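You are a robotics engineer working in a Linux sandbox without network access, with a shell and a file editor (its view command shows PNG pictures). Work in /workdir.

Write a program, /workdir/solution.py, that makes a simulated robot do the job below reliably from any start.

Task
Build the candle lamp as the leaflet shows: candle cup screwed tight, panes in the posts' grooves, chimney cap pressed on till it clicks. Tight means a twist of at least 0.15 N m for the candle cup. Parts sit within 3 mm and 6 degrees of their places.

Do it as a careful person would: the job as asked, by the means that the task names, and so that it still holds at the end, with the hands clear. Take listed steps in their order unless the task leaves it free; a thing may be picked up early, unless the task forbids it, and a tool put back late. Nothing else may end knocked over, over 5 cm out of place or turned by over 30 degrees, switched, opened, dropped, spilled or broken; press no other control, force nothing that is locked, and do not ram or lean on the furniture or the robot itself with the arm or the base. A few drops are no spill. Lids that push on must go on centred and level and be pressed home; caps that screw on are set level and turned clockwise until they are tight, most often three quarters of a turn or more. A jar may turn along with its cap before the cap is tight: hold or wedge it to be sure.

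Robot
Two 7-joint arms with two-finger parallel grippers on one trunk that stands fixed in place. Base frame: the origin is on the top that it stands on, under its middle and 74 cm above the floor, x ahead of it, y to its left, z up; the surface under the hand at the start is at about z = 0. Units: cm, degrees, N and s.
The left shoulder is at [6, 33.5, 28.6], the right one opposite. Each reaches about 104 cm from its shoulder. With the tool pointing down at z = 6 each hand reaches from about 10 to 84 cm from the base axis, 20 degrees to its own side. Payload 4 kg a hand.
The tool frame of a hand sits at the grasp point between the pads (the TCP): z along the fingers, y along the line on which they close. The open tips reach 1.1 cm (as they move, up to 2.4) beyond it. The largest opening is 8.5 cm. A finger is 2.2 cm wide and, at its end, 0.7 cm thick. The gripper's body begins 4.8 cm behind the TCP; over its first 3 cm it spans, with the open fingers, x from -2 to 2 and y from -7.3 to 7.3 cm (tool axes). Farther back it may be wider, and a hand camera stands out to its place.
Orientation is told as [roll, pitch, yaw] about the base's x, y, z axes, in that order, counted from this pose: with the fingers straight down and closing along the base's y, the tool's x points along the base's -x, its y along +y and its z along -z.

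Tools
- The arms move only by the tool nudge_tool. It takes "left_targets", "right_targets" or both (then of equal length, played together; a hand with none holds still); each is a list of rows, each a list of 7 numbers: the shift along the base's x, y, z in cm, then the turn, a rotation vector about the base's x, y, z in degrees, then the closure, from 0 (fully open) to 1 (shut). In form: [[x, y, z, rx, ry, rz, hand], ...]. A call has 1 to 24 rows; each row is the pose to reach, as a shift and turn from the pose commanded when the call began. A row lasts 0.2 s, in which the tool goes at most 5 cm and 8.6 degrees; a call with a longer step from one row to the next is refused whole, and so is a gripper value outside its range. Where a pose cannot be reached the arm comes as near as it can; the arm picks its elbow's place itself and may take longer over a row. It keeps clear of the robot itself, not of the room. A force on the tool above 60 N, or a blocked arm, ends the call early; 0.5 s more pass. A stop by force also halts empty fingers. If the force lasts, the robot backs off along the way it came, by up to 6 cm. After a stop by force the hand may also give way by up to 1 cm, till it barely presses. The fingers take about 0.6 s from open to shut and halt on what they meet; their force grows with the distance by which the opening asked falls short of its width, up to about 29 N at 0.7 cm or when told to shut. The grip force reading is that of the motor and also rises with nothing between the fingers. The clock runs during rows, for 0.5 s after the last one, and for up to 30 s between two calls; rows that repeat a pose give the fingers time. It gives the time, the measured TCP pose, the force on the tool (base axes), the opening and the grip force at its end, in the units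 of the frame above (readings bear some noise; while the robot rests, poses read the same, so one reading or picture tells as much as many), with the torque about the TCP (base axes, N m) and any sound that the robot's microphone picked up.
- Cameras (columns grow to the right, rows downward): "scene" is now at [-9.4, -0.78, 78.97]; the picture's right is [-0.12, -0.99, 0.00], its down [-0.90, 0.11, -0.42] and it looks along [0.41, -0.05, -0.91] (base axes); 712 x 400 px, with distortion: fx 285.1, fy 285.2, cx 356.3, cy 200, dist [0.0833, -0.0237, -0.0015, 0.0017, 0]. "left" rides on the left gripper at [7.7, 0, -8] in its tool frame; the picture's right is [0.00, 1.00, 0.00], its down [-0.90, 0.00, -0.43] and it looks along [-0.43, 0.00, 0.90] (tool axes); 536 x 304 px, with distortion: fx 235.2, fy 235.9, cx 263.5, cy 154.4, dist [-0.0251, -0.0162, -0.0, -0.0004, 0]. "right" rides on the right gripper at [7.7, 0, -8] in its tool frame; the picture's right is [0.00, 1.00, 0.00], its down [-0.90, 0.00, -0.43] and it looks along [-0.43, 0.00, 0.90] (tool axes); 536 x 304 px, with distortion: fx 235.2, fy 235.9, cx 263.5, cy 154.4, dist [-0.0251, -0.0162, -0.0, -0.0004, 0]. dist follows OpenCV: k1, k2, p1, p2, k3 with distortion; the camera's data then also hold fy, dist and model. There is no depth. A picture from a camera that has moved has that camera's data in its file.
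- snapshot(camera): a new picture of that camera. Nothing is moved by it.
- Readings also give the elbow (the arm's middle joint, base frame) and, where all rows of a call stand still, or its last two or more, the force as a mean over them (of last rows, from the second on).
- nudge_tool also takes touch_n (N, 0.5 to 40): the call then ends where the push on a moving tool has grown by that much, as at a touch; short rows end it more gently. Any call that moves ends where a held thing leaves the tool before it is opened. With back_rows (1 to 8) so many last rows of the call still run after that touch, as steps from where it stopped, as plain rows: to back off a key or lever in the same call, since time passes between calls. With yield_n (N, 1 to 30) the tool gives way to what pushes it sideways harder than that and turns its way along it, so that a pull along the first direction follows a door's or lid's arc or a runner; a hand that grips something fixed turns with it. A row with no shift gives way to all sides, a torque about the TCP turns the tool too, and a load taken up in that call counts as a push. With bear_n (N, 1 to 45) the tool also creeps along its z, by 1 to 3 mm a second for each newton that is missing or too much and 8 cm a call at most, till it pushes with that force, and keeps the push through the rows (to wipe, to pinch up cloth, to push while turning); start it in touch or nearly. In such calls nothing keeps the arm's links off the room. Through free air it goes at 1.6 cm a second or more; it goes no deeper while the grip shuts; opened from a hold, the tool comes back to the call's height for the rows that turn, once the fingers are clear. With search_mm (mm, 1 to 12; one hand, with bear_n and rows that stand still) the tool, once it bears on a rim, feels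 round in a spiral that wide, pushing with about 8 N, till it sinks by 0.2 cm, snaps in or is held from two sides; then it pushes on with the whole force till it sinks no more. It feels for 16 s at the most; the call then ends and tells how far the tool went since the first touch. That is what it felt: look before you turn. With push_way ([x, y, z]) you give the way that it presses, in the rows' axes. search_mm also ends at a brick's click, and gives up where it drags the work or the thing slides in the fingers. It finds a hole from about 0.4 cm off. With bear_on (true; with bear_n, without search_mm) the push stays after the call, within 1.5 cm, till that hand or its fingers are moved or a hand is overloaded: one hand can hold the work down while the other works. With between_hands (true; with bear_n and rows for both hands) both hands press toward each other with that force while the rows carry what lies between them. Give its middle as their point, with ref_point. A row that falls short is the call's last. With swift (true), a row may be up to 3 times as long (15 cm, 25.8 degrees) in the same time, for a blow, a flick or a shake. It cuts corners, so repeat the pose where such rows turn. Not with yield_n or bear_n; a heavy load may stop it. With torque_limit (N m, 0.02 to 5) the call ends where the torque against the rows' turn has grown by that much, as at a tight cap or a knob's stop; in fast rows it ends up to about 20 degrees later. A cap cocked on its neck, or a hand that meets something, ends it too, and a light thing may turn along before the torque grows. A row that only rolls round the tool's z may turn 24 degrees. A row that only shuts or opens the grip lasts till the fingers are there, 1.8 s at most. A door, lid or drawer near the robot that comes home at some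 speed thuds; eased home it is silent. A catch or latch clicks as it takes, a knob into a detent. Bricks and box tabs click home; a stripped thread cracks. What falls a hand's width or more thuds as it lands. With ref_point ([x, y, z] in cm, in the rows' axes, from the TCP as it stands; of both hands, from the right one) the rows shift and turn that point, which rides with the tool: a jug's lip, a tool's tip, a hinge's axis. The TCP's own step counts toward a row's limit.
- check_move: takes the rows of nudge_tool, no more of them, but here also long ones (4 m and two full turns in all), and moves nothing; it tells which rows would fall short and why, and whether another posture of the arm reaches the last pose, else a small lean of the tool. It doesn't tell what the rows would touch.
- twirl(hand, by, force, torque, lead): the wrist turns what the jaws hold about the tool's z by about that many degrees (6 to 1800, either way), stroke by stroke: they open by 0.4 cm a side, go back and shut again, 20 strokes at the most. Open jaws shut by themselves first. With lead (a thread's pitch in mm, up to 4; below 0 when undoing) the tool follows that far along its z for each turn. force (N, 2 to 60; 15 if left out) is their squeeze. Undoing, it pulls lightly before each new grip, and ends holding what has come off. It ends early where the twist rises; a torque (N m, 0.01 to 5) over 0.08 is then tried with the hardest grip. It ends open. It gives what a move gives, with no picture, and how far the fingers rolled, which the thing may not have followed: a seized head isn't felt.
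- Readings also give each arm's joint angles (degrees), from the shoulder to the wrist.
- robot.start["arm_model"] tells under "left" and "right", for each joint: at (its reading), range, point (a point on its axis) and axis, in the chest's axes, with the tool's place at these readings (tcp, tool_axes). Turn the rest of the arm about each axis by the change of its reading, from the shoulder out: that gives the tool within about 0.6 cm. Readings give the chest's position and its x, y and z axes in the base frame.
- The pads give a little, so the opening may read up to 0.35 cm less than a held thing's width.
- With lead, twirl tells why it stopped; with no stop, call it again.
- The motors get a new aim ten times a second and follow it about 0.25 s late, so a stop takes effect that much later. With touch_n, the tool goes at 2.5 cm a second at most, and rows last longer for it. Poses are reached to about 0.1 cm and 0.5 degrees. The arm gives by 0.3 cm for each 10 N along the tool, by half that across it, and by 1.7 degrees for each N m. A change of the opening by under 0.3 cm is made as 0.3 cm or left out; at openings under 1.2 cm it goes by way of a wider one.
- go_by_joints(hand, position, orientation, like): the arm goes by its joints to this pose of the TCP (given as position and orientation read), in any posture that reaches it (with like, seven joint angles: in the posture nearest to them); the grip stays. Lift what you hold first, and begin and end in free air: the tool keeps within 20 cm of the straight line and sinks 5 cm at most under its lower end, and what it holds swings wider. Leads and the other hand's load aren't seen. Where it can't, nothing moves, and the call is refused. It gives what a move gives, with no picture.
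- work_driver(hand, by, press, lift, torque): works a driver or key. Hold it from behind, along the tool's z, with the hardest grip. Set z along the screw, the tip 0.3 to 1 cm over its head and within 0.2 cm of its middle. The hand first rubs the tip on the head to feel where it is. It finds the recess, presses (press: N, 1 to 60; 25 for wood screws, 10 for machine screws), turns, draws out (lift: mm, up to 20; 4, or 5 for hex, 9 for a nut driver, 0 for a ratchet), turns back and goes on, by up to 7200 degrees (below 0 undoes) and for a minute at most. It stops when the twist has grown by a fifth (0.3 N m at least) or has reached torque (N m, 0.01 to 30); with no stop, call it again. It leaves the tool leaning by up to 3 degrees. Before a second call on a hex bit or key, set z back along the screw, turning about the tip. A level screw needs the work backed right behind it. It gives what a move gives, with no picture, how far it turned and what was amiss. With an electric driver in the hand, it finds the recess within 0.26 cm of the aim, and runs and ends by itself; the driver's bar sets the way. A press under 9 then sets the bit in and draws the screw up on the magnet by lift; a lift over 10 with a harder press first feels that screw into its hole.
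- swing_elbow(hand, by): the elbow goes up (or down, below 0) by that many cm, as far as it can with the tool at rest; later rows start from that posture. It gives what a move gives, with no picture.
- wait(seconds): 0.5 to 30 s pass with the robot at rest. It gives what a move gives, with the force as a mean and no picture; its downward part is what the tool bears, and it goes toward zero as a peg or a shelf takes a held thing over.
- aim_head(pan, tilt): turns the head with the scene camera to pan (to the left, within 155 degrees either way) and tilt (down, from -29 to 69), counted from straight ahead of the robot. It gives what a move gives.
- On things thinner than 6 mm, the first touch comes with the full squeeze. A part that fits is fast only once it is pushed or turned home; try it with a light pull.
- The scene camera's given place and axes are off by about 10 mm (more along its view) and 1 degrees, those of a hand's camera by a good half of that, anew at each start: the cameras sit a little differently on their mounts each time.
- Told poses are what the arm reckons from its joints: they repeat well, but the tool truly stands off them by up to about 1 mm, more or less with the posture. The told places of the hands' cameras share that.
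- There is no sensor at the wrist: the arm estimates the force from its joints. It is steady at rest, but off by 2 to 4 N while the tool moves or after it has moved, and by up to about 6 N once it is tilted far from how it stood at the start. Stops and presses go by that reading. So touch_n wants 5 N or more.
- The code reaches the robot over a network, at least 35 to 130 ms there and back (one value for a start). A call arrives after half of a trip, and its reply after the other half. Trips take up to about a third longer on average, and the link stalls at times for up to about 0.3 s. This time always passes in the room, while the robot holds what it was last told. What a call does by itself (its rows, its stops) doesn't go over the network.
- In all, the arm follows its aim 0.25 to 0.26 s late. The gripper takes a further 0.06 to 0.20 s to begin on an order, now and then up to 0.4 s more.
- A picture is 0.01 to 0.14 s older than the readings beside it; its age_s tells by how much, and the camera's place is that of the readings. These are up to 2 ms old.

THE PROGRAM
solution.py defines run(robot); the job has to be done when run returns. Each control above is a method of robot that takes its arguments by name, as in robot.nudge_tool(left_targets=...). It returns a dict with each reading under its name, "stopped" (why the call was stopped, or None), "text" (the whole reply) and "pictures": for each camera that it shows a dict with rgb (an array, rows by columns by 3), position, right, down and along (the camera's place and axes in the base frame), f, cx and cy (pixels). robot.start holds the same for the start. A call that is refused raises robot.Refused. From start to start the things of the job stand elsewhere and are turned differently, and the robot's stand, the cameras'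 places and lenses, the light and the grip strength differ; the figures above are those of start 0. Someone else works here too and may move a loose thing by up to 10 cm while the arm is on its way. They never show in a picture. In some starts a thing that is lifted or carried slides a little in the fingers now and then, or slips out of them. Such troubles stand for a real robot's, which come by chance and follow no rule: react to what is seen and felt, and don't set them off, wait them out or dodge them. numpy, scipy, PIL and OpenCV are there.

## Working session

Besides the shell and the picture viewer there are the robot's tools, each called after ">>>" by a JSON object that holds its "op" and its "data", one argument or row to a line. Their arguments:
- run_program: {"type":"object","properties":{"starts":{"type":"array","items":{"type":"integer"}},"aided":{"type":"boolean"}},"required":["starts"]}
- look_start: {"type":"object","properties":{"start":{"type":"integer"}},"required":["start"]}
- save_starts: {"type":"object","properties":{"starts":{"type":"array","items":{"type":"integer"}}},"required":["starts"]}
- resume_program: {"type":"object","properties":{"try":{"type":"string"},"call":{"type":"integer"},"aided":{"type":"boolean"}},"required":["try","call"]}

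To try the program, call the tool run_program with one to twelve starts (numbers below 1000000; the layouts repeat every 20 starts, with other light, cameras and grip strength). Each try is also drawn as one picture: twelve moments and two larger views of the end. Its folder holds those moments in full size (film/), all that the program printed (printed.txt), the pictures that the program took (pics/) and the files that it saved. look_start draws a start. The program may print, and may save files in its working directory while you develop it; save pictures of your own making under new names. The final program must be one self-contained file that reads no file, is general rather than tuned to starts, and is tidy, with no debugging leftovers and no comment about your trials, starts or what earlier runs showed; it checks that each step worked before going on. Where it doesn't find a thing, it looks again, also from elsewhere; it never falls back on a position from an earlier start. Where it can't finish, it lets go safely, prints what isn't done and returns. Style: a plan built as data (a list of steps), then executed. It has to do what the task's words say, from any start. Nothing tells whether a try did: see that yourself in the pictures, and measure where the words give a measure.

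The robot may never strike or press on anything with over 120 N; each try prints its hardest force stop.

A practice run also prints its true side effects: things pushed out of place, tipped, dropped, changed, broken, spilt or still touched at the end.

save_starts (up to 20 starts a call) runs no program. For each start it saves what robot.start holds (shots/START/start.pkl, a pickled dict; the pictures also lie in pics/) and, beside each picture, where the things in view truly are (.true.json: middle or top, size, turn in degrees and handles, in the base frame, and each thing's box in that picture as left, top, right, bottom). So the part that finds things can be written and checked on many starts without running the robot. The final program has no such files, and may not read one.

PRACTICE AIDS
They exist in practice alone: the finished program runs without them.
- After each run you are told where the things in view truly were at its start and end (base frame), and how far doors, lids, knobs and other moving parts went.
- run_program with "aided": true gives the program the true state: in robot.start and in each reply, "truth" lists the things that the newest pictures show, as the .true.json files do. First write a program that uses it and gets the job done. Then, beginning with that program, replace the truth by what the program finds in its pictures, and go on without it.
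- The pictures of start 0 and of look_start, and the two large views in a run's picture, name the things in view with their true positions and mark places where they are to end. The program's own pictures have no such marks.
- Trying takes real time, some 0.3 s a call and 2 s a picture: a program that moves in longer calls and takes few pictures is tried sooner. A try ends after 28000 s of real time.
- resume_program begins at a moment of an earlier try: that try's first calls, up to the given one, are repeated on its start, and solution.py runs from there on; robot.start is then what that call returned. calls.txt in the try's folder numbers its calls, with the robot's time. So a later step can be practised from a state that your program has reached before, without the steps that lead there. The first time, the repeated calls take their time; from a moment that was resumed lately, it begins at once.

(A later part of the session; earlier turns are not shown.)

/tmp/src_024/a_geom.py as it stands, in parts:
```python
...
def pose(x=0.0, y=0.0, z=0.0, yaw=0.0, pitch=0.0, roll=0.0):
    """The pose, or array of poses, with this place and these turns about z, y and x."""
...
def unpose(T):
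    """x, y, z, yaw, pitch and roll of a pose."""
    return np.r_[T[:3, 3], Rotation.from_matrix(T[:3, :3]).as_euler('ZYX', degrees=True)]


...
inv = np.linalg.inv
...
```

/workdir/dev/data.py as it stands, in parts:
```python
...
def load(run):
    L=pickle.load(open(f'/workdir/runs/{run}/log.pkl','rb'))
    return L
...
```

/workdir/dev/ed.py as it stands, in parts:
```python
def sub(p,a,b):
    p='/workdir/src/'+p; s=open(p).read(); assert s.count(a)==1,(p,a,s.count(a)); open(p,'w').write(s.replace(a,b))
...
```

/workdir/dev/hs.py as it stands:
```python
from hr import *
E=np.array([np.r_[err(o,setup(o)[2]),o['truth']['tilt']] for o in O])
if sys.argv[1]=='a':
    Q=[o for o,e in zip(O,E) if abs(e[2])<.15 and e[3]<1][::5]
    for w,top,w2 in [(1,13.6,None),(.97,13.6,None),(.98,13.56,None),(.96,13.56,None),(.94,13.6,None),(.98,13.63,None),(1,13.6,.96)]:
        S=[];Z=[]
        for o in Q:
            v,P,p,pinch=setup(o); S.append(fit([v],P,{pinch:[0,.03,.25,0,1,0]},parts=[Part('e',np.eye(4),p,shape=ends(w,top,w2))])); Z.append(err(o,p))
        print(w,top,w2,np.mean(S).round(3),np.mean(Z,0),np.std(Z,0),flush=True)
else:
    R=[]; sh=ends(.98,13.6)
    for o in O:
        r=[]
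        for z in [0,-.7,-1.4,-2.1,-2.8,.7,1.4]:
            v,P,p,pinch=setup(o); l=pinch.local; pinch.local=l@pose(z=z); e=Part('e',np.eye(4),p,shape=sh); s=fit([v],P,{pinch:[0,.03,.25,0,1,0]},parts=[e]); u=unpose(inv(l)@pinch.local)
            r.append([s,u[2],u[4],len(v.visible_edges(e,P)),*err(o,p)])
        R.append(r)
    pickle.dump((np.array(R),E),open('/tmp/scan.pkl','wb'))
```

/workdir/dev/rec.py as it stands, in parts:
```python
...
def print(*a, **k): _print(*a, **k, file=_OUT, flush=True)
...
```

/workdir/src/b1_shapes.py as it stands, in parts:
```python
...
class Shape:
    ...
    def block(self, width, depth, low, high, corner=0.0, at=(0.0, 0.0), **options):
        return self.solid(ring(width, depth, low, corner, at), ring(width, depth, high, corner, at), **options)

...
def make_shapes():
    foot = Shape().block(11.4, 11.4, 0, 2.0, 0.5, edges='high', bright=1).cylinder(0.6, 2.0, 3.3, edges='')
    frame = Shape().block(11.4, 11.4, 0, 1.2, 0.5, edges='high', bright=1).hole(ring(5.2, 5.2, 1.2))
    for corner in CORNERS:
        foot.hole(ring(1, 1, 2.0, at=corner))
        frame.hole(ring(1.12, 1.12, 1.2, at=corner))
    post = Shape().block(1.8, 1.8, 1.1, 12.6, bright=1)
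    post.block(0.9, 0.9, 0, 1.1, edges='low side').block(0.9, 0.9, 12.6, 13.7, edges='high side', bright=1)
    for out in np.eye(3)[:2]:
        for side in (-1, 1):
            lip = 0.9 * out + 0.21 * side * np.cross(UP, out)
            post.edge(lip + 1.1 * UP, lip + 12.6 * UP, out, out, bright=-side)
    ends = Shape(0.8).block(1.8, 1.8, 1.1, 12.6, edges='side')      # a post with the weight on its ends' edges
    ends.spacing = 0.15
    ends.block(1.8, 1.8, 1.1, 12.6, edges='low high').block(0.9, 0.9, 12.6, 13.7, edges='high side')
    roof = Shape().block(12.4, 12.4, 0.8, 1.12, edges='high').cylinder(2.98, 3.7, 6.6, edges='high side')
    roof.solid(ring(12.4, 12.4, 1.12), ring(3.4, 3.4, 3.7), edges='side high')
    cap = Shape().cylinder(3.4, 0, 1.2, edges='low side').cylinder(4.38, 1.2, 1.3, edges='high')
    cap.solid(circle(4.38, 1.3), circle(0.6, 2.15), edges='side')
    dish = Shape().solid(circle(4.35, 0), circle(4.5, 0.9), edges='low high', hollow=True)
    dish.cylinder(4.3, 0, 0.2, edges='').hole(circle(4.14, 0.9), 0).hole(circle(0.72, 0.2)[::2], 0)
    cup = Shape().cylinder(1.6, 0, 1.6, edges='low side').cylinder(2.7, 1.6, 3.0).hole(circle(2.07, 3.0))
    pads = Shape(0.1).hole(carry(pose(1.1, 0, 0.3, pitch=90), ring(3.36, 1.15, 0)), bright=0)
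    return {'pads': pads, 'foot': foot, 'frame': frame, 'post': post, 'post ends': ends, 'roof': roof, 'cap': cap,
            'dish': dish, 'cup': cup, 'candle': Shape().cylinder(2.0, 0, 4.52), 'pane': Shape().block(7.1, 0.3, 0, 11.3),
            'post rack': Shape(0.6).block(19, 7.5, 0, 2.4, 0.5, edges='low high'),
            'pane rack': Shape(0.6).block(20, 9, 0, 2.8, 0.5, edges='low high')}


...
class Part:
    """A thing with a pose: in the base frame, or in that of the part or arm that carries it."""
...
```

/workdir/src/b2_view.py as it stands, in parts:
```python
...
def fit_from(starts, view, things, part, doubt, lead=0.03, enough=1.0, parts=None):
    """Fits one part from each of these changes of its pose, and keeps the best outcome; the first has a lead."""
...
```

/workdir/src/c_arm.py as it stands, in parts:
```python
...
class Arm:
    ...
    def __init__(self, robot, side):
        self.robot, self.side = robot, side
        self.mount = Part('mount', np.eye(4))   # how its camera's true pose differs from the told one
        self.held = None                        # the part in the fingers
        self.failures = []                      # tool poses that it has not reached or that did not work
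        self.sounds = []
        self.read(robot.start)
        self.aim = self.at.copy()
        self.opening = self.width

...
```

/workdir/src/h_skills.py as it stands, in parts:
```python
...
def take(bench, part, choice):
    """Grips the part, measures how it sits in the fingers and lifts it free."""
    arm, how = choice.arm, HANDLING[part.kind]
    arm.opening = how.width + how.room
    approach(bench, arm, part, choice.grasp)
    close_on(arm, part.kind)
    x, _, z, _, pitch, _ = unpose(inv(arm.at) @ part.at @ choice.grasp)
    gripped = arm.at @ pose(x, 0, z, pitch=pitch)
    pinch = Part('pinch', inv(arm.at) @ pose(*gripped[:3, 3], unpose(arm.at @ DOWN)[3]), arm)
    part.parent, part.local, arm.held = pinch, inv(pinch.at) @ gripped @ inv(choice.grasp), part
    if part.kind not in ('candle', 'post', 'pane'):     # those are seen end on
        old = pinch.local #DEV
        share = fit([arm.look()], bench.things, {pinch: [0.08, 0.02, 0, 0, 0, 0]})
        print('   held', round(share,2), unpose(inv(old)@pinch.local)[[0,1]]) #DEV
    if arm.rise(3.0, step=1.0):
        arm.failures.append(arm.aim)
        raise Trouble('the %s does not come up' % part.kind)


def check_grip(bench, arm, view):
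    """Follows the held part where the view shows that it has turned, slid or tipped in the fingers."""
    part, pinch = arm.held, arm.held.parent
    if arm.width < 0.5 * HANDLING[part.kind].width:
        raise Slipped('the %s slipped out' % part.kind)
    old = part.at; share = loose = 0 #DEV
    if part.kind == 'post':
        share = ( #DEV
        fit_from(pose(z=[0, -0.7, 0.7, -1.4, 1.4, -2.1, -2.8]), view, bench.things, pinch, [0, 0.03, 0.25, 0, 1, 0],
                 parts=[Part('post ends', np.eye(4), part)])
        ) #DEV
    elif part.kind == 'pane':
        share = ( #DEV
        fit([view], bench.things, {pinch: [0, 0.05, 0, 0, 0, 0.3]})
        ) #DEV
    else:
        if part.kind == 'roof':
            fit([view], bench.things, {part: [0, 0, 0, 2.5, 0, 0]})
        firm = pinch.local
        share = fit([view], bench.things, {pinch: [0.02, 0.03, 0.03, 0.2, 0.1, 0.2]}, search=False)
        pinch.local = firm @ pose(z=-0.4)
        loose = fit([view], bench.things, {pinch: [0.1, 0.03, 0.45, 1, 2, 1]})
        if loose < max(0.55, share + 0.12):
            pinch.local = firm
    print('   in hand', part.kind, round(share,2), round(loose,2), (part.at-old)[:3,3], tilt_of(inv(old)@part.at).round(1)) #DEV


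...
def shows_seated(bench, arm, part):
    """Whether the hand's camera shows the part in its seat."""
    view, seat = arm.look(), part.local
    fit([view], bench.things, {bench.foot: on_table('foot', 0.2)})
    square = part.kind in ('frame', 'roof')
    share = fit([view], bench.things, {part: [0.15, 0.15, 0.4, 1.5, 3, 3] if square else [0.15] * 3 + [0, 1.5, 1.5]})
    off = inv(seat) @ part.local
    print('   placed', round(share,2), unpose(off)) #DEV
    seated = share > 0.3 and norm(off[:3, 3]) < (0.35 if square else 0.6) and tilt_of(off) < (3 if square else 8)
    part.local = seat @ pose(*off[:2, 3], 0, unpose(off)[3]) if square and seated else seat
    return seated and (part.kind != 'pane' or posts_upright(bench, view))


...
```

```bash
cd /workdir/dev && sed -i 's/ends(.98,13.6)/ends(1,13.6)/' hs.py && python3 hs.py b && cat > ht.py <<'E'
from hr import *
R,E=pickle.load(open('/tmp/scan.pkl','rb'))
for o,r,e in zip(O,R,E):
    good=abs(r[:,6])<.25
    g=r[good,0].max() if good.any() else 0; up=~good&(r[:,1]>.6); dn=~good&~up
    bu=r[up,0].max() if up.any() else 0; bd=r[dn,0].max() if dn.any() else 0
    if g<max(bu,bd)+.08 or abs(e[2])>.3: print(o['run'],o['call'],o['n'],'slide %.2f tilt %d | good %.2f first %.2f up %.2f down %.2f'%(-e[2],e[3],g,r[0,0],bu,bd), r[r[:,0].argmax(),1:])
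E
python3 ht.py
```

```text
022_start10 144 2 slide 0.01 tilt 0 | good 0.69 first 0.69 up 0.58 down 0.63 [ 0.04 -0.15 74.    0.06 -0.06  0.03]
022_start10 165 2 slide -0.45 tilt 0 | good 0.83 first 0.83 up 0.56 down 0.53 [-0.5   0.16 85.    0.15 -0.06 -0.05]
022_start10 170 3 slide -0.40 tilt 0 | good 0.76 first 0.76 up 0.64 down 0.47 [-0.49 -0.09 89.    0.16 -0.03 -0.09]
022_start13 189 3 slide 0.09 tilt 0 | good 0.72 first 0.72 up 0.64 down 0.59 [ 0.13 -0.33 80.    0.06  0.01  0.04]
022_start2 138 2 slide 0.08 tilt 0 | good 0.51 first 0.51 up 0.39 down 0.57 [ 0.37  0.54 55.    0.03 -0.1   0.29]
022_start2 153 3 slide -0.02 tilt 0 | good 0.50 first 0.50 up 0.41 down 0.54 [ 0.38  0.41 55.   -0.02 -0.01  0.4 ]
022_start2 177 4 slide 0.01 tilt 0 | good 0.50 first 0.50 up 0.51 down 0.53 [ 0.4   0.46 55.   -0.06 -0.08  0.39]
022_start2 310 2 slide -0.15 tilt 0 | good 0.53 first 0.53 up 0.46 down 0.57 [ 0.29  0.19 58.    0.01  0.    0.44]
022_start2 325 3 slide -0.20 tilt 0 | good 0.59 first 0.59 up 0.48 down 0.55 [-0.04 -0.46 75.    0.01 -0.02  0.16]
022_start2 335 4 slide -0.11 tilt 0 | good 0.65 first 0.65 up 0.51 down 0.59 [-0.04 -0.46 75.    0.    0.01  0.07]
022_start2 346 2 slide 0.07 tilt 0 | good 0.67 first 0.67 up 0.00 down 0.71 [ 0.4   0.35 49.   -0.03  0.05  0.33]
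022_start2 353 3 slide 0.05 tilt 0 | good 0.77 first 0.77 up 0.00 down 0.73 [ 0.11 -0.32 57.   -0.03  0.06  0.06]
022_start2 372 3 slide 0.06 tilt 0 | good 0.67 first 0.67 up 0.59 down 0.62 [ 0.01  0.12 75.    0.04 -0.06 -0.05]
022_start6 193 2 slide 0.01 tilt 0 | good 0.77 first 0.77 up 0.58 down 0.75 [-0.01  0.24 73.    0.1  -0.05 -0.02]
022_start6 230 2 slide -0.08 tilt 0 | good 0.76 first 0.76 up 0.54 down 0.71 [ 0.01 -0.26 59.   -0.1   0.06  0.09]
022_start6 235 3 slide -0.07 tilt 0 | good 0.80 first 0.80 up 0.55 down 0.74 [-0.   -0.24 53.   -0.09  0.01  0.07]
024_start23 218 4 slide 0.14 tilt 7 | good 0.00 first 0.45 up 0.48 down 0.45 [ 1.82 -1.17 46.   -0.18  0.02  1.68]
024_start27 185 3 slide 0.38 tilt 9 | good 0.41 first 0.49 up 0.33 down 0.52 [-0.44  0.33 85.   -0.35 -0.04 -0.82]
024_start29 168 3 slide 0.13 tilt 0 | good 0.67 first 0.67 up 0.56 down 0.62 [ 0.16 -0.52 71.    0.04 -0.07  0.03]
024_start29 216 3 slide -0.10 tilt 0 | good 0.76 first 0.76 up 0.77 down 0.39 [ 0.98  2.54 42.   -0.05 -0.03  1.09]
024_start30 178 2 slide 0.01 tilt 1 | good 0.64 first 0.64 up 0.49 down 0.57 [ 0.11 -0.26 96.   -0.01  0.05  0.1 ]
024_start30 183 3 slide 0.08 tilt 0 | good 0.63 first 0.63 up 0.54 down 0.59 [ 0.17 -0.29 97.   -0.01 -0.03  0.09]
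024_start31 303 2 slide -2.36 tilt 0 | good 0.58 first 0.34 up 0.29 down 0.44 [-2.16 -0.28 91.   -0.03  0.03  0.2 ]
024_start31 307 3 slide 1.51 tilt 3 | good 0.46 first 0.22 up 0.50 down 0.22 [ 0.96 -1.88 75.   -0.13 -0.06 -0.55]
024_start32 176 2 slide -0.85 tilt 0 | good 0.63 first 0.50 up 0.49 down 0.50 [ -0.75   0.54 105.    -0.05   0.     0.1 ]
024_start32 195 3 slide -0.79 tilt 0 | good 0.74 first 0.54 up 0.48 down 0.54 [-0.75  0.41 91.   -0.06 -0.03  0.04]
024_start32 212 4 slide -0.79 tilt 0 | good 0.80 first 0.48 up 0.51 down 0.48 [-0.78  0.19 90.   -0.05  0.03  0.01]
024_start32 463 3 slide 0.04 tilt 1 | good 0.74 first 0.74 up 0.68 down 0.56 [ 0.15 -1.39 87.   -0.02  0.07  0.11]
024_start34 168 3 slide 0.05 tilt 8 | good 0.41 first 0.41 up 0.49 down 0.42 [ 1.18 -3.89 67.   -0.13  0.09  1.14]
024_start34 181 4 slide 0.19 tilt 16 | good 0.00 first 0.37 up 0.40 down 0.41 [ -0.74   0.61 101.    -0.77  -0.05  -0.93]
024_start35 183 3 slide 0.69 tilt 1 | good 0.76 first 0.40 up 0.53 down 0.40 [ 0.68  1.38 69.   -0.02 -0.05 -0.01]
024_start35 200 3 slide 0.61 tilt 1 | good 0.72 first 0.72 up 0.53 down 0.43 [ 0.51 -0.46 70.   -0.01 -0.03 -0.1 ]
024_start35 216 3 slide 1.09 tilt 0 | good 0.69 first 0.46 up 0.00 down 0.46 [ 1.22 -1.22 61.    0.01  0.08  0.13]
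024_start35 228 2 slide 0.06 tilt 0 | good 0.52 first 0.52 up 0.47 down 0.53 [ 0.43  0.72 73.   -0.03 -0.04  0.37]
024_start35 233 3 slide 1.33 tilt 0 | good 0.64 first 0.28 up 0.00 down 0.35 [ 1.4   0.74 56.    0.01 -0.11  0.07]
024_start37 128 2 slide -0.01 tilt 0 | good 0.61 first 0.61 up 0.58 down 0.51 [ 0.09 -0.1  82.    0.08  0.02  0.1 ]
024_start37 133 3 slide 0.06 tilt 0 | good 0.68 first 0.68 up 0.70 down 0.59 [ 1.26  2.5  45.   -0.18  0.06  1.2 ]
024_start37 145 2 slide -0.52 tilt 1 | good 0.74 first 0.74 up 0.54 down 0.42 [-0.48 -0.41 84.    0.02 -0.08  0.04]
024_start37 150 3 slide -0.44 tilt 1 | good 0.79 first 0.79 up 0.62 down 0.45 [-0.46 -0.71 84.    0.06 -0.1  -0.02]
024_start37 161 2 slide 0.01 tilt 0 | good 0.82 first 0.82 up 0.74 down 0.66 [ 0.05 -0.15 76.   -0.05 -0.04  0.04]
024_start37 178 2 slide 0.04 tilt 0 | good 0.54 first 0.54 up 0.49 down 0.51 [ 0.07 -0.37 82.    0.07  0.    0.03]
024_start37 183 3 slide 0.06 tilt 0 | good 0.56 first 0.56 up 0.54 down 0.49 [ 0.05 -0.14 80.    0.05 -0.02 -0.01]
024_start39 176 3 slide 0.75 tilt 0 | good 0.73 first 0.51 up 0.64 down 0.51 [ 0.87 -0.06 73.   -0.09  0.06  0.12]
024_start39 187 4 slide 0.67 tilt 1 | good 0.69 first 0.46 up 0.00 down 0.46 [ 0.88  0.56 70.   -0.11  0.05  0.21]
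024_start39 320 3 slide 0.40 tilt 1 | good 0.82 first 0.81 up 0.63 down 0.39 [ 0.46  0.8  80.    0.01  0.03  0.06]
029_start23 176 1 slide -0.96 tilt 2 | good 0.49 first 0.31 up 0.20 down 0.31 [-0.89  1.21 87.   -0.04  0.05  0.08]
029_start23 186 2 slide -0.92 tilt 0 | good 0.59 first 0.38 up 0.24 down 0.38 [-0.9   0.92 87.    0.01  0.08  0.02]
029_start23 236 1 slide -0.03 tilt 0 | good 0.43 first 0.43 up 0.39 down 0.30 [ 0.08 -0.27 87.    0.04 -0.01  0.11]
029_start27 159 1 slide -0.00 tilt 0 | good 0.60 first 0.60 up 0.56 down 0.47 [ 0.06 -0.2  98.    0.07 -0.06  0.06]
029_start29 147 1 slide -0.03 tilt 1 | good 0.64 first 0.64 up 0.61 down 0.38 [-0.02  0.32 75.    0.06  0.05  0.01]
029_start29 155 3 slide 0.04 tilt 3 | good 0.80 first 0.80 up 0.75 down 0.45 [ 0.    0.41 75.    0.09  0.   -0.04]
029_start29 263 3 slide -0.04 tilt 2 | good 0.79 first 0.79 up 0.73 down 0.71 [ 0.06  0.91 71.    0.05 -0.08  0.09]
029_start30 163 1 slide 0.00 tilt 0 | good 0.78 first 0.78 up 0.71 down 0.58 [ 0.08 -0.48 85.    0.09  0.04  0.08]
029_start30 178 2 slide 0.03 tilt 2 | good 0.74 first 0.74 up 0.72 down 0.53 [ 0.06 -0.38 85.    0.1   0.04  0.03]
029_start30 193 3 slide 0.01 tilt 2 | good 0.77 first 0.77 up 0.70 down 0.55 [ 0.08 -0.46 79.    0.03  0.02  0.07]
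029_start30 208 4 slide 0.05 tilt 2 | good 0.74 first 0.74 up 0.69 down 0.53 [ 0.09 -0.49 86.    0.11 -0.    0.04]
029_start31 201 1 slide -1.65 tilt 0 | good 0.53 first 0.36 up 0.35 down 0.36 [-1.57 -0.1  91.   -0.01  0.06  0.08]
029_start31 206 2 slide -1.61 tilt 0 | good 0.60 first 0.46 up 0.41 down 0.46 [-1.59 -0.22 91.    0.03  0.01  0.02]
029_start35 212 1 slide -0.02 tilt 0 | good 0.61 first 0.61 up 0.56 down 0.61 [ 0.11 -0.41 79.    0.06 -0.01  0.14]
029_start38 257 3 slide 0.01 tilt 2 | good 0.75 first 0.75 up 0.70 down 0.70 [ 0.04  0.72 76.   -0.05  0.05  0.03]
```

```bash
cd /workdir/dev && python3 - <<'E'
from ed import *
sub('b1_shapes.py',"""    post.block(0.9, 0.9, 0, 1.1, edges='low side').block(0.9, 0.9, 12.6, 13.7, edges='high side', bright=1)
""","""    post.block(0.9, 0.9, 0, 1.1, edges='low side').block(1, 1, 12.6, 13.6, edges='high side', bright=1)
""")
sub('b1_shapes.py',""".block(0.9, 0.9, 12.6, 13.7, edges='high side')
""",""".block(1, 1, 12.6, 13.6, edges='high side')
""")
sub('h_skills.py',"""        share = ( #DEV
        fit_from(pose(z=[0, -0.7, 0.7, -1.4, 1.4, -2.1, -2.8]), view, bench.things, pinch, [0, 0.03, 0.25, 0, 1, 0],
                 parts=[Part('post ends', np.eye(4), part)])
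        ) #DEV
""","""        pinch.local = arm.pinch
        share = ( #DEV
        fit_from(pose(z=[0, -0.7, 0.7, -1.4, 1.4, -2.1, -2.8]), view, bench.things, pinch, [0, 0.03, 0.25, 0, 1, 0],
                 lead=0.08, parts=[Part('post ends', np.eye(4), part)])
        ) #DEV
""")
sub('h_skills.py',"""    part.parent, part.local, arm.held = pinch, inv(pinch.at) @ gripped @ inv(choice.grasp), part
""","""    part.parent, part.local = pinch, inv(pinch.at) @ gripped @ inv(choice.grasp)
    arm.held, arm.pinch = part, pinch.local
""")
sub('c_arm.py',"""        self.held = None                        # the part in the fingers
""","""        self.held = None                        # the part in the fingers
        self.pinch = None                       # where in the tool frame they took hold of it
""")
sub('h_skills.py',"""    print('   placed', round(share,2), unpose(off)) #DEV
""","""    print('   placed', round(share,2), unpose(off)) #DEV
    off[2, 3] = max(off[2, 3], 0.0)         # nothing can lie under its seat
""")
E
cd .. && ./build.sh && cp -r src /tmp/src_030
```

```text
(no output)
```

>>> {"op": "run_program", "data": {
  "starts": [29,30,38,41,42,44,45,46,48,52,53,57],
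  "aided": true
}}

```text
start 29: the program ran to its end; ended at 676 s after 349 calls; force stops 0; side effects: none; picture: runs/030_start29/film.png
truly, at the start (base frame, cm): lamp foot middle [23.9, -7.1, 1.7], turned 93.0 degrees; drip dish middle [40.8, -10.2, 0.5], turned -73.0 degrees; lamp candle middle [34.1, -7.4, 2.5], turned 178.0 degrees; grooved post middle [21.0, 2.9, 8.2], turned 87.0 degrees; grooved post middle [26.2, 6.7, 8.2], turned 177.0 degrees; grooved post middle [31.0, 2.4, 8.2], turned 87.0 degrees; grooved post middle [36.2, 6.2, 8.2], turned 87.0 degrees; amber pane middle [23.3, -20.7, 6.9], turned -86.0 degrees; amber pane middle [28.5, -20.3, 6.9], turned -86.0 degrees; amber pane middle [33.3, -20.0, 6.9], turned -86.0 degrees; amber pane middle [38.3, -19.6, 6.9], turned -86.0 degrees; lamp top frame middle [24.2, -35.7, 0.6], turned -88.0 degrees; lamp roof middle [38.4, 16.8, 3.3], turned -178.0 degrees; candle cup middle [10.9, -12.7, 1.5], turned -47.0 degrees; chimney cap middle [13.6, -22.8, 1.1], turned -104.0 degrees; lamp leaflet middle [58.5, -11.5, 13.3], turned -91.0 degrees
truly, at the end (base frame, cm): lamp foot middle [23.9, -7.2, 1.7], turned 85.0 degrees; grooved post middle [19.5, -11.0, 7.8], turned -5.0 degrees; grooved post middle [27.7, -11.7, 7.8], turned 85.0 degrees; grooved post middle [28.4, -3.5, 7.8], turned 175.0 degrees; grooved post middle [20.2, -2.8, 7.8], turned -95.0 degrees; amber pane middle [23.6, -11.3, 7.7], turned 175.0 degrees; amber pane middle [19.9, -6.9, 7.7], turned -95.0 degrees; amber pane middle [28.0, -7.6, 7.7], turned -95.0 degrees; lamp top frame middle [24.0, -7.2, 14.1], turned 176.0 degrees; lamp roof middle [23.9, -7.2, 17.2], turned 86.0 degrees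; chimney cap middle [23.9, -7.2, 20.6], turned 162.0 degrees; carousel platter middle [24.0, -49.0, 9.3], turned -90.0 degrees; post holder middle [28.6, 4.6, 1.2], turned -93.0 degrees; platter holder middle [24.0, -49.0, 1.2], turned -90.0 degrees; pane holder middle [30.9, -20.1, 1.4], turned -86.0 degrees; carousel vane middle [44.3, -52.1, 2.9], turned 0.0 degrees

start 30: the program ran to its end; ended at 643 s after 324 calls; force stops 0; side effects: none; picture: runs/030_start30/film.png
truly, at the start (base frame, cm): lamp foot middle [29.9, -36.9, 1.7], turned -97.0 degrees; drip dish middle [40.8, -30.2, 0.5], turned -91.0 degrees; lamp candle middle [54.5, -11.6, 2.5], turned -148.0 degrees; grooved post middle [13.4, -26.6, 8.2], turned 93.0 degrees; grooved post middle [18.1, -22.4, 8.2], turned -177.0 degrees; grooved post middle [23.4, -26.1, 8.2], turned 93.0 degrees; grooved post middle [28.1, -21.8, 8.2], turned 93.0 degrees; amber pane middle [23.9, -51.3, 6.9], turned -90.0 degrees; amber pane middle [29.1, -51.3, 6.9], turned -90.0 degrees; amber pane middle [33.9, -51.3, 6.9], turned -90.0 degrees; amber pane middle [38.9, -51.3, 6.9], turned -90.0 degrees; lamp top frame middle [10.9, -50.2, 0.6], turned 163.0 degrees; lamp roof middle [38.5, -12.2, 3.3], turned -92.0 degrees; candle cup middle [43.6, -37.3, 1.5], turned -148.0 degrees; chimney cap middle [25.1, -62.9, 1.1], turned -153.0 degrees; fondue fork middle [26.6, -4.8, 9.3], turned -90.0 degrees
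truly, at the end (base frame, cm): lamp foot middle [29.9, -36.6, 1.7], turned -110.0 degrees; drip dish middle [29.9, -36.5, 2.4], turned -132.0 degrees; lamp candle middle [29.9, -36.6, 6.3], turned 72.0 degrees; grooved post middle [24.7, -39.1, 7.8], turned -19.0 degrees; grooved post middle [27.4, -31.3, 7.8], turned -109.0 degrees; grooved post middle [35.2, -34.1, 7.8], turned 161.0 degrees; grooved post middle [32.4, -41.9, 7.8], turned 70.0 degrees; amber pane middle [26.1, -35.2, 7.7], turned 71.0 degrees; amber pane middle [31.3, -32.8, 7.7], turned -20.0 degrees; lamp top frame middle [29.9, -36.6, 14.1], turned -109.0 degrees; lamp roof middle [29.9, -36.6, 17.2], turned -20.0 degrees; candle cup middle [29.9, -36.6, 3.7], turned 173.0 degrees; chimney cap middle [29.9, -36.6, 20.6], turned -79.0 degrees; pane holder middle [31.4, -51.3, 1.4], turned -90.0 degrees; post holder middle [20.7, -24.2, 1.2], turned -87.0 degrees; fondue leaflet middle [49.8, 18.6, 13.3], turned -89.0 degrees

start 38: the program ran to its end; ended at 720 s after 399 calls; force stops 0; side effects: none; picture: runs/030_start38/film.png
truly, at the start (base frame, cm): lamp foot middle [26.4, -36.6, 1.7], turned -86.0 degrees; drip dish middle [43.9, -34.1, 0.5], turned -154.0 degrees; lamp candle middle [37.2, -35.4, 2.5], turned -10.0 degrees; grooved post middle [12.9, -26.7, 8.2], turned 89.0 degrees; grooved post middle [18.0, -22.8, 8.2], turned 179.0 degrees; grooved post middle [22.9, -26.9, 8.2], turned 89.0 degrees; grooved post middle [28.0, -23.0, 8.2], turned 89.0 degrees; amber pane middle [23.9, -51.8, 6.9], turned -89.0 degrees; amber pane middle [29.2, -51.7, 6.9], turned -89.0 degrees; amber pane middle [33.9, -51.6, 6.9], turned -89.0 degrees; amber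 pane middle [38.9, -51.6, 6.9], turned -89.0 degrees; lamp top frame middle [9.4, -61.9, 0.6], turned -142.0 degrees; lamp roof middle [37.6, -12.2, 3.3], turned -97.0 degrees; candle cup middle [44.4, -42.6, 1.5], turned 67.0 degrees; fondue fork middle [26.6, -4.8, 9.3], turned -90.0 degrees; fondue fork middle [26.6, 0.8, 9.3], turned -90.0 degrees
truly, at the end (base frame, cm): lamp foot middle [26.5, -36.6, 1.7], turned -88.0 degrees; drip dish middle [26.6, -36.6, 2.4], turned -131.0 degrees; lamp candle middle [26.6, -36.6, 6.3], turned -27.0 degrees; grooved post middle [22.6, -40.8, 7.8], turned 1.0 degrees; grooved post middle [22.3, -32.6, 7.8], turned -88.0 degrees; grooved post middle [30.5, -32.3, 7.8], turned -178.0 degrees; grooved post middle [30.8, -40.5, 7.8], turned 92.0 degrees; amber pane middle [26.4, -32.5, 7.7], turned 3.0 degrees; amber pane middle [30.6, -36.4, 7.7], turned -88.0 degrees; amber pane middle [26.8, -40.6, 7.7], turned -177.0 degrees; amber pane middle [22.5, -36.8, 7.7], turned 93.0 degrees; lamp top frame middle [26.6, -36.6, 14.1], turned -178.0 degrees; lamp roof middle [26.6, -36.6, 17.2], turned -88.0 degrees; candle cup middle [26.5, -36.6, 3.7], turned -61.0 degrees; chimney cap middle [26.6, -36.6, 20.6], turned 33.0 degrees; post holder middle [20.5, -24.9, 1.2], turned -91.0 degrees

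start 41: the program ran to its end; ended at 684 s after 339 calls; force stops 0; side effects: none; picture: runs/030_start41/film.png
truly, at the start (base frame, cm): lamp foot middle [29.5, 0.6, 1.7], turned -90.0 degrees; drip dish middle [43.1, 9.2, 0.5], turned -94.0 degrees; lamp candle middle [42.7, 1.4, 2.5], turned 77.0 degrees; grooved post middle [18.2, 12.5, 8.2], turned 92.0 degrees; grooved post middle [23.1, 16.7, 8.2], turned -178.0 degrees; grooved post middle [28.2, 12.8, 8.2], turned 92.0 degrees; grooved post middle [33.1, 17.0, 8.2], turned 92.0 degrees; amber pane middle [23.9, -11.3, 6.9], turned -90.0 degrees; amber pane middle [29.1, -11.3, 6.9], turned -90.0 degrees; amber pane middle [33.9, -11.3, 6.9], turned -90.0 degrees; amber pane middle [38.9, -11.3, 6.9], turned -90.0 degrees; lamp top frame middle [9.3, -12.1, 0.6], turned 80.0 degrees; lamp roof middle [39.9, 27.6, 3.3], turned 179.0 degrees; candle cup middle [45.1, -9.6, 1.5], turned 118.0 degrees; chimney cap middle [12.9, -0.3, 1.1], turned -134.0 degrees; fondue leaflet middle [49.5, 58.0, 13.3], turned -90.0 degrees
truly, at the end (base frame, cm): lamp foot middle [29.2, 0.9, 1.7], turned -98.0 degrees; grooved post middle [24.6, -2.5, 7.8], turned -8.0 degrees; grooved post middle [25.8, 5.6, 7.8], turned -98.0 degrees; amber pane middle [25.1, 1.5, 7.7], turned -98.0 degrees; lamp roof middle [29.1, 0.9, 17.2], turned -9.0 degrees; chimney cap middle [29.1, 0.9, 20.6], turned 117.0 degrees; fondue fork middle [26.6, 40.8, 9.3], turned -90.0 degrees; fondue fork middle [26.6, 35.2, 9.3], turned -90.0 degrees; warmer leg middle [21.1, 40.8, 5.6], turned -90.0 degrees; warmer leg middle [21.1, 35.2, 5.6], turned -90.0 degrees; pane holder middle [31.2, -11.3, 1.4], turned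 -90.0 degrees; post holder middle [25.6, 14.8, 1.2], turned -88.0 degrees; fondue leaflet middle [49.5, 58.0, 13.3], turned -90.0 degrees; warmer leg middle [15.6, 38.0, 5.6], turned -90.0 degrees; fork holder middle [21.1, 38.0, 1.3], turned -90.0 degrees; lamp leaflet middle [58.5, -0.9, 13.3], turned -90.0 degrees

start 42: the program ran to its end; ended at 675 s after 354 calls; force stops 0; side effects: none; picture: runs/030_start42/film.png
truly, at the start (base frame, cm): lamp foot middle [32.0, 2.4, 1.7], turned -177.0 degrees; drip dish middle [26.5, 27.6, 0.5], turned 12.0 degrees; lamp candle middle [45.3, 0.3, 2.5], turned -117.0 degrees; grooved post middle [21.0, 12.6, 8.2], turned 90.0 degrees; grooved post middle [26.0, 16.6, 8.2], turned 180.0 degrees; grooved post middle [31.0, 12.6, 8.2], turned 90.0 degrees; grooved post middle [36.0, 16.6, 8.2], turned 90.0 degrees; amber pane middle [29.6, -10.8, 6.9], turned -94.0 degrees; amber pane middle [34.8, -11.1, 6.9], turned -94.0 degrees; amber pane middle [39.5, -11.4, 6.9], turned -94.0 degrees; amber pane middle [44.5, -11.7, 6.9], turned -94.0 degrees; lamp top frame middle [14.0, -20.1, 0.6], turned 163.0 degrees; lamp roof middle [39.4, 27.4, 3.3], turned -85.0 degrees; candle cup middle [6.3, 9.5, 1.5], turned -135.0 degrees; chimney cap middle [12.7, 0.8, 1.1], turned 23.0 degrees; pane holder middle [37.1, -11.3, 1.4], turned -94.0 degrees
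truly, at the end (base frame, cm): lamp foot middle [32.0, 2.2, 1.7], turned 163.0 degrees; grooved post middle [26.8, -0.5, 7.8], turned -17.0 degrees; grooved post middle [29.2, 7.4, 7.8], turned -107.0 degrees; amber pane middle [28.0, 3.4, 7.7], turned 73.0 degrees; lamp roof middle [31.9, 2.2, 17.2], turned -107.0 degrees; chimney cap middle [31.9, 2.2, 20.6], turned 7.0 degrees; fondue fork middle [26.6, 40.8, 9.3], turned -90.0 degrees; fondue fork middle [26.6, 35.2, 9.3], turned -90.0 degrees; warmer leg middle [21.1, 40.8, 5.6], turned -90.0 degrees; warmer leg middle [21.1, 35.2, 5.6], turned -90.0 degrees; post holder middle [28.4, 14.6, 1.2], turned -90.0 degrees; pane holder middle [37.0, -11.2, 1.4], turned -94.0 degrees; fondue leaflet middle [49.5, 58.0, 13.3], turned -90.0 degrees; warmer leg middle [15.6, 38.0, 5.6], turned -90.0 degrees; lamp leaflet middle [59.1, 6.2, 13.3], turned -89.0 degrees; fork holder middle [21.1, 38.0, 1.3], turned -90.0 degrees

start 44: the program ran to its end; ended at 676 s after 340 calls; force stops 0; side effects: none; picture: runs/030_start44/film.png
truly, at the start (base frame, cm): lamp foot middle [26.9, -3.0, 1.7], turned -79.0 degrees; drip dish middle [17.7, 20.7, 0.5], turned 25.0 degrees; lamp candle middle [43.6, -6.3, 2.5], turned 71.0 degrees; grooved post middle [22.1, 8.9, 8.2], turned 90.0 degrees; grooved post middle [27.1, 13.0, 8.2], turned -180.0 degrees; grooved post middle [32.1, 9.0, 8.2], turned 90.0 degrees; grooved post middle [37.1, 13.0, 8.2], turned 90.0 degrees; amber pane middle [26.3, -23.5, 6.9], turned -66.0 degrees; amber pane middle [31.1, -21.4, 6.9], turned -66.0 degrees; amber pane middle [35.5, -19.5, 6.9], turned -66.0 degrees; amber pane middle [40.1, -17.5, 6.9],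 turned -66.0 degrees; lamp top frame middle [9.7, -15.4, 0.6], turned -50.0 degrees; lamp roof middle [38.5, 22.8, 3.3], turned -92.0 degrees; candle cup middle [44.3, 10.8, 1.5], turned 82.0 degrees; chimney cap middle [15.0, 1.2, 1.1], turned 4.0 degrees; lamp leaflet middle [59.2, 2.5, 13.3], turned -91.0 degrees
truly, at the end (base frame, cm): lamp foot middle [26.9, -3.1, 1.7], turned -81.0 degrees; lamp candle middle [26.9, -3.1, 6.3], turned 81.0 degrees; grooved post middle [23.5, -7.8, 7.8], turned 10.0 degrees; grooved post middle [31.6, -6.4, 7.8], turned 99.0 degrees; grooved post middle [30.2, 1.7, 7.8], turned -171.0 degrees; grooved post middle [22.2, 0.3, 7.8], turned -81.0 degrees; amber pane middle [27.5, -7.1, 7.7], turned -171.0 degrees; amber pane middle [22.8, -3.7, 7.7], turned -81.0 degrees; lamp top frame middle [26.8, -3.0, 14.1], turned 9.0 degrees; lamp roof middle [26.8, -3.0, 17.2], turned 9.0 degrees; chimney cap middle [26.8, -3.0, 20.6], turned 138.0 degrees; fondue leaflet middle [49.5, 53.0, 13.3], turned -90.0 degrees; fondue fork middle [26.6, 35.8, 9.3], turned -90.0 degrees; warmer leg middle [21.1, 35.8, 5.6], turned -90.0 degrees; post holder middle [29.6, 11.0, 1.2], turned -90.0 degrees; fondue slate middle [17.6, 53.0, 1.0], turned -90.0 degrees

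start 45: the program ran to its end; ended at 787 s after 382 calls; force stops 0; side effects: none; picture: runs/030_start45/film.png
truly, at the start (base frame, cm): lamp foot middle [32.2, 10.9, 1.7], turned -87.0 degrees; drip dish middle [22.0, 35.5, 0.5], turned -11.0 degrees; lamp candle middle [18.2, 7.2, 2.5], turned -175.0 degrees; grooved post middle [21.0, 22.6, 8.2], turned 90.0 degrees; grooved post middle [26.0, 26.6, 8.2], turned 180.0 degrees; grooved post middle [31.0, 22.6, 8.2], turned 90.0 degrees; grooved post middle [36.0, 26.6, 8.2], turned 90.0 degrees; amber pane middle [26.5, -1.3, 6.9], turned -94.0 degrees; amber pane middle [31.7, -1.6, 6.9], turned -94.0 degrees; amber pane middle [36.5, -1.9, 6.9], turned -94.0 degrees; amber pane middle [41.5, -2.2, 6.9], turned -94.0 degrees; lamp top frame middle [13.8, -12.6, 0.6], turned 138.0 degrees; lamp roof middle [37.6, 37.3, 3.3], turned -97.0 degrees; candle cup middle [38.8, -13.8, 1.5], turned 15.0 degrees; chimney cap middle [18.3, 15.8, 1.1], turned -44.0 degrees; pane holder middle [34.1, -1.8, 1.4], turned -94.0 degrees
truly, at the end (base frame, cm): lamp foot middle [32.6, 11.1, 1.7], turned -113.0 degrees; grooved post middle [30.5, 16.5, 7.8], turned -114.0 degrees; grooved post middle [27.2, 8.9, 7.8], turned -23.0 degrees; grooved post middle [34.8, 5.7, 7.8], turned 69.0 degrees; amber pane middle [31.0, 7.3, 7.7], turned -23.0 degrees; amber pane middle [28.8, 12.7, 7.7], turned 67.0 degrees; lamp roof middle [32.6, 11.0, 17.2], turned -113.0 degrees; chimney cap middle [32.6, 11.0, 20.6], turned -66.0 degrees; fondue fork middle [26.6, 45.2, 9.3], turned -90.0 degrees; fondue fork middle [26.6, 50.8, 9.3], turned -90.0 degrees; warmer leg middle [21.1, 45.2, 5.6],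 turned -90.0 degrees; warmer leg middle [21.1, 50.8, 5.6], turned -90.0 degrees; pane holder middle [34.1, -1.8, 1.4], turned -93.0 degrees; warmer leg middle [15.6, 48.0, 5.6], turned -90.0 degrees; post holder middle [28.5, 24.6, 1.2], turned -90.0 degrees; lamp leaflet middle [58.8, 7.7, 13.3], turned -92.0 degrees

start 46: the program ran to its end; ended at 714 s after 357 calls; force stops 0; side effects: none; picture: runs/030_start46/film.png
truly, at the start (base frame, cm): lamp foot middle [7.9, -13.5, 1.7], turned 91.0 degrees; drip dish middle [44.3, -1.0, 0.5], turned -63.0 degrees; lamp candle middle [41.9, 7.7, 2.5], turned 149.0 degrees; grooved post middle [21.0, 2.6, 8.2], turned 90.0 degrees; grooved post middle [26.0, 6.6, 8.2], turned 180.0 degrees; grooved post middle [31.0, 2.6, 8.2], turned 90.0 degrees; grooved post middle [36.0, 6.6, 8.2], turned 90.0 degrees; amber pane middle [25.0, -20.2, 6.9], turned -96.0 degrees; amber pane middle [30.2, -20.8, 6.9], turned -96.0 degrees; amber pane middle [35.0, -21.2, 6.9], turned -96.0 degrees; amber pane middle [39.9, -21.8, 6.9], turned -96.0 degrees; lamp top frame middle [20.4, -35.1, 0.6], turned -103.0 degrees; lamp roof middle [40.3, 18.3, 3.3], turned -88.0 degrees; candle cup middle [35.7, -5.2, 1.5], turned -167.0 degrees; chimney cap middle [19.8, -7.1, 1.1], turned -154.0 degrees; carousel vane middle [44.3, -45.8, 2.9], turned 0.0 degrees
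truly, at the end (base frame, cm): lamp foot middle [7.9, -13.7, 1.7], turned 73.0 degrees; grooved post middle [2.7, -16.4, 7.8], turned -17.0 degrees; grooved post middle [5.1, -8.6, 7.8], turned -108.0 degrees; grooved post middle [13.0, -10.9, 7.8], turned 161.0 degrees; amber pane middle [3.9, -12.5, 7.7], turned -107.0 degrees; amber pane middle [11.7, -14.9, 7.7], turned 73.0 degrees; lamp top frame middle [7.9, -13.7, 14.1], turned 73.0 degrees; lamp roof middle [7.8, -13.7, 17.2], turned 73.0 degrees; chimney cap middle [7.8, -13.7, 20.6], turned 10.0 degrees; carousel vane middle [44.3, -45.8, 2.9], turned 0.0 degrees; carousel platter middle [24.0, -49.0, 9.3], turned -90.0 degrees; carousel vane middle [44.3, -52.1, 2.9], turned 0.0 degrees; carousel crossbar middle [33.5, -48.0, 0.6], turned -88.0 degrees; platter holder middle [24.0, -49.0, 1.2], turned -90.0 degrees; pane holder middle [32.6, -21.0, 1.4], turned -96.0 degrees; carousel vane middle [44.3, -58.4, 2.9], turned 0.0 degrees

start 48: the program ran to its end; ended at 660 s after 354 calls; force stops 0; side effects: none; picture: runs/030_start48/film.png
truly, at the start (base frame, cm): lamp foot middle [30.1, -7.6, 1.7], turned -95.0 degrees; drip dish middle [17.9, 14.2, 0.5], turned -173.0 degrees; lamp candle middle [19.4, -4.9, 2.5], turned 126.0 degrees; grooved post middle [21.0, 2.6, 8.2], turned 90.0 degrees; grooved post middle [26.0, 6.6, 8.2], turned 180.0 degrees; grooved post middle [31.0, 2.6, 8.2], turned 90.0 degrees; grooved post middle [36.0, 6.6, 8.2], turned 90.0 degrees; amber pane middle [22.7, -20.5, 6.9], turned -93.0 degrees; amber pane middle [27.9, -20.8, 6.9], turned -93.0 degrees; amber pane middle [32.7, -21.1, 6.9], turned -93.0 degrees; amber pane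 middle [37.7, -21.3, 6.9], turned -93.0 degrees; lamp top frame middle [18.2, -33.7, 0.6], turned -176.0 degrees; lamp roof middle [37.9, 17.1, 3.3], turned -93.0 degrees; candle cup middle [16.0, -19.5, 1.5], turned -110.0 degrees; chimney cap middle [13.8, -9.8, 1.1], turned -86.0 degrees; lamp leaflet middle [56.7, 0.7, 13.3], turned -91.0 degrees
truly, at the end (base frame, cm): lamp foot middle [30.1, -7.6, 1.7], turned -96.0 degrees; grooved post middle [25.6, -11.3, 7.8], turned -6.0 degrees; grooved post middle [33.7, -12.2, 7.8], turned 84.0 degrees; grooved post middle [34.6, -4.0, 7.8], turned 174.0 degrees; grooved post middle [26.5, -3.1, 7.8], turned -96.0 degrees; amber pane middle [34.1, -8.1, 7.7], turned -96.0 degrees; amber pane middle [26.0, -7.2, 7.7], turned -97.0 degrees; amber pane middle [29.6, -11.8, 7.7], turned 174.0 degrees; lamp top frame middle [30.1, -7.7, 14.1], turned 174.0 degrees; lamp roof middle [30.2, -7.6, 17.2], turned -96.0 degrees; chimney cap middle [30.2, -7.6, 20.7], turned -92.0 degrees; carousel vane middle [44.3, -45.8, 2.9], turned 0.0 degrees; post holder middle [28.5, 4.6, 1.2], turned -90.0 degrees; pane holder middle [30.3, -20.9, 1.4], turned -93.0 degrees; carousel platter middle [24.0, -49.0, 9.3], turned -90.0 degrees; carousel vane middle [44.3, -52.1, 2.9], turned 0.0 degrees

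start 52: the program ran to its end; ended at 746 s after 393 calls; force stops 0; side effects: none; picture: runs/030_start52/film.png
truly, at the start (base frame, cm): lamp foot middle [29.5, -8.0, 1.7], turned -90.0 degrees; drip dish middle [44.3, -0.6, 0.5], turned -91.0 degrees; lamp candle middle [45.2, -33.1, 2.5], turned -172.0 degrees; grooved post middle [19.7, 2.2, 8.2], turned 87.0 degrees; grooved post middle [24.9, 5.9, 8.2], turned 177.0 degrees; grooved post middle [29.7, 1.7, 8.2], turned 87.0 degrees; grooved post middle [34.9, 5.4, 8.2], turned 87.0 degrees; amber pane middle [22.3, -19.8, 6.9], turned -93.0 degrees; amber pane middle [27.5, -20.1, 6.9], turned -93.0 degrees; amber pane middle [32.3, -20.3, 6.9], turned -93.0 degrees; amber pane middle [37.3, -20.6, 6.9], turned -93.0 degrees; lamp top frame middle [23.1, -35.7, 0.6], turned -92.0 degrees; lamp roof middle [37.5, 17.8, 3.3], turned -86.0 degrees; candle cup middle [44.0, 7.3, 1.5], turned -158.0 degrees; chimney cap middle [42.3, -10.9, 1.1], turned -76.0 degrees; lamp leaflet middle [59.9, -6.7, 13.3], turned -89.0 degrees
truly, at the end (base frame, cm): lamp foot middle [29.4, -7.8, 1.7], turned -118.0 degrees; grooved post middle [23.9, -9.5, 7.8], turned -28.0 degrees; grooved post middle [31.1, -13.4, 7.8], turned 62.0 degrees; grooved post middle [35.0, -6.2, 7.8], turned 151.0 degrees; grooved post middle [27.8, -2.2, 7.8], turned -118.0 degrees; amber pane middle [27.5, -11.4, 7.7], turned 152.0 degrees; amber pane middle [25.8, -5.8, 7.7], turned 62.0 degrees; amber pane middle [33.0, -9.8, 7.7], turned -119.0 degrees; lamp top frame middle [29.5, -7.8, 14.1], turned -119.0 degrees; lamp roof middle [29.5, -7.8, 17.2], turned -119.0 degrees; chimney cap middle [29.5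, -7.8, 20.6], turned -105.0 degrees; carousel platter middle [24.0, -49.0, 9.3], turned -90.0 degrees; carousel vane middle [44.3, -45.8, 2.9], turned 0.0 degrees; post holder middle [27.3, 3.8, 1.2], turned -93.0 degrees; pane holder middle [29.8, -20.2, 1.4], turned -93.0 degrees; carousel vane middle [44.3, -52.1, 2.9], turned 0.0 degrees

start 53: the program ran to its end; ended at 1031 s after 506 calls; force stops 0; side effects: none; picture: runs/030_start53/film.png
truly, at the start (base frame, cm): lamp foot middle [35.9, -37.6, 1.7], turned 85.0 degrees; drip dish middle [41.4, -23.9, 0.5], turned 87.0 degrees; lamp candle middle [37.4, -62.6, 2.5], turned -35.0 degrees; grooved post middle [18.9, -27.3, 8.2], turned 90.0 degrees; grooved post middle [23.8, -23.3, 8.2], turned -180.0 degrees; grooved post middle [28.9, -27.2, 8.2], turned 90.0 degrees; grooved post middle [33.8, -23.2, 8.2], turned 90.0 degrees; amber pane middle [23.9, -52.8, 6.9], turned -90.0 degrees; amber pane middle [29.1, -52.8, 6.9], turned -90.0 degrees; amber pane middle [33.9, -52.8, 6.9], turned -90.0 degrees; amber pane middle [38.9, -52.8, 6.9], turned -90.0 degrees; lamp top frame middle [11.1, -61.5, 0.6], turned -22.0 degrees; lamp roof middle [39.5, -12.4, 3.3], turned -86.0 degrees; candle cup middle [27.9, -14.9, 1.5], turned -144.0 degrees; chimney cap middle [14.1, -43.7, 1.1], turned 179.0 degrees; fondue fork middle [26.6, 0.8, 9.3], turned -90.0 degrees
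truly, at the end (base frame, cm): lamp foot middle [35.8, -37.6, 1.7], turned 75.0 degrees; drip dish middle [35.9, -37.7, 2.4], turned 32.0 degrees; lamp candle middle [35.8, -37.6, 6.3], turned -24.0 degrees; grooved post middle [32.9, -32.6, 7.8], turned -105.0 degrees; grooved post middle [30.8, -40.5, 7.8], turned -15.0 degrees; grooved post middle [40.8, -34.7, 7.8], turned 165.0 degrees; amber pane middle [31.9, -36.5, 7.7], turned 75.0 degrees; amber pane middle [36.9, -33.7, 7.7], turned -15.0 degrees; amber pane middle [39.8, -38.8, 7.7], turned -105.0 degrees; lamp top frame middle [35.8, -37.6, 14.1], turned -15.0 degrees; lamp roof middle [35.8, -37.7, 17.2], turned -105.0 degrees; candle cup middle [35.8, -37.6, 3.7], turned -172.0 degrees; chimney cap middle [35.8, -37.7, 20.6], turned 165.0 degrees; lamp leaflet middle [60.1, -41.0, 13.3], turned -90.0 degrees; pane holder middle [31.4, -52.8, 1.4], turned -90.0 degrees; post holder middle [26.4, -25.3, 1.2], turned -90.0 degrees

start 57: the program ran to its end; ended at 624 s after 320 calls; force stops 0; side effects: none; picture: runs/030_start57/film.png
truly, at the start (base frame, cm): lamp foot middle [29.5, -8.0, 1.7], turned -90.0 degrees; drip dish middle [42.8, -2.2, 0.5], turned 44.0 degrees; lamp candle middle [9.9, -0.2, 2.5], turned 26.0 degrees; grooved post middle [19.5, 1.8, 8.2], turned 89.0 degrees; grooved post middle [24.5, 5.7, 8.2], turned 179.0 degrees; grooved post middle [29.5, 1.6, 8.2], turned 89.0 degrees; grooved post middle [34.5, 5.6, 8.2], turned 89.0 degrees; amber pane middle [15.2, -20.5, 6.9], turned -89.0 degrees; amber pane middle [20.4, -20.4, 6.9], turned -89.0 degrees; amber pane middle [25.2, -20.3, 6.9], turned -89.0 degrees; amber pane middle [30.2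, -20.2, 6.9], turned -89.0 degrees; lamp top frame middle [20.6, -36.1, 0.6], turned -3.0 degrees; lamp roof middle [37.7, 18.6, 3.3], turned -96.0 degrees; candle cup middle [40.7, -18.6, 1.5], turned 168.0 degrees; chimney cap middle [11.4, 11.0, 1.1], turned 129.0 degrees; lamp leaflet middle [59.4, -8.0, 13.3], turned -90.0 degrees
truly, at the end (base frame, cm): lamp foot middle [29.3, -8.3, 1.7], turned -94.0 degrees; lamp candle middle [29.3, -8.4, 6.3], turned 82.0 degrees; grooved post middle [24.9, -12.1, 7.8], turned -4.0 degrees; grooved post middle [33.1, -12.7, 7.8], turned 86.0 degrees; grooved post middle [25.5, -3.9, 7.8], turned -94.0 degrees; grooved post middle [33.7, -4.5, 7.8], turned 176.0 degrees; amber pane middle [29.6, -4.2, 7.7], turned 176.0 degrees; amber pane middle [25.2, -8.0, 7.7], turned -94.0 degrees; amber pane middle [33.4, -8.6, 7.7], turned -94.0 degrees; lamp top frame middle [29.3, -8.4, 14.1], turned 176.0 degrees; lamp roof middle [29.2, -8.4, 17.2], turned 86.0 degrees; chimney cap middle [29.2, -8.4, 20.6], turned -55.0 degrees; fondue leaflet middle [49.5, 48.0, 13.3], turned -90.0 degrees; fondue fork middle [26.6, 30.8, 9.3], turned -90.0 degrees; post holder middle [27.0, 3.7, 1.2], turned -91.0 degrees; pane holder middle [22.7, -20.3, 1.4], turned -89.0 degrees
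```

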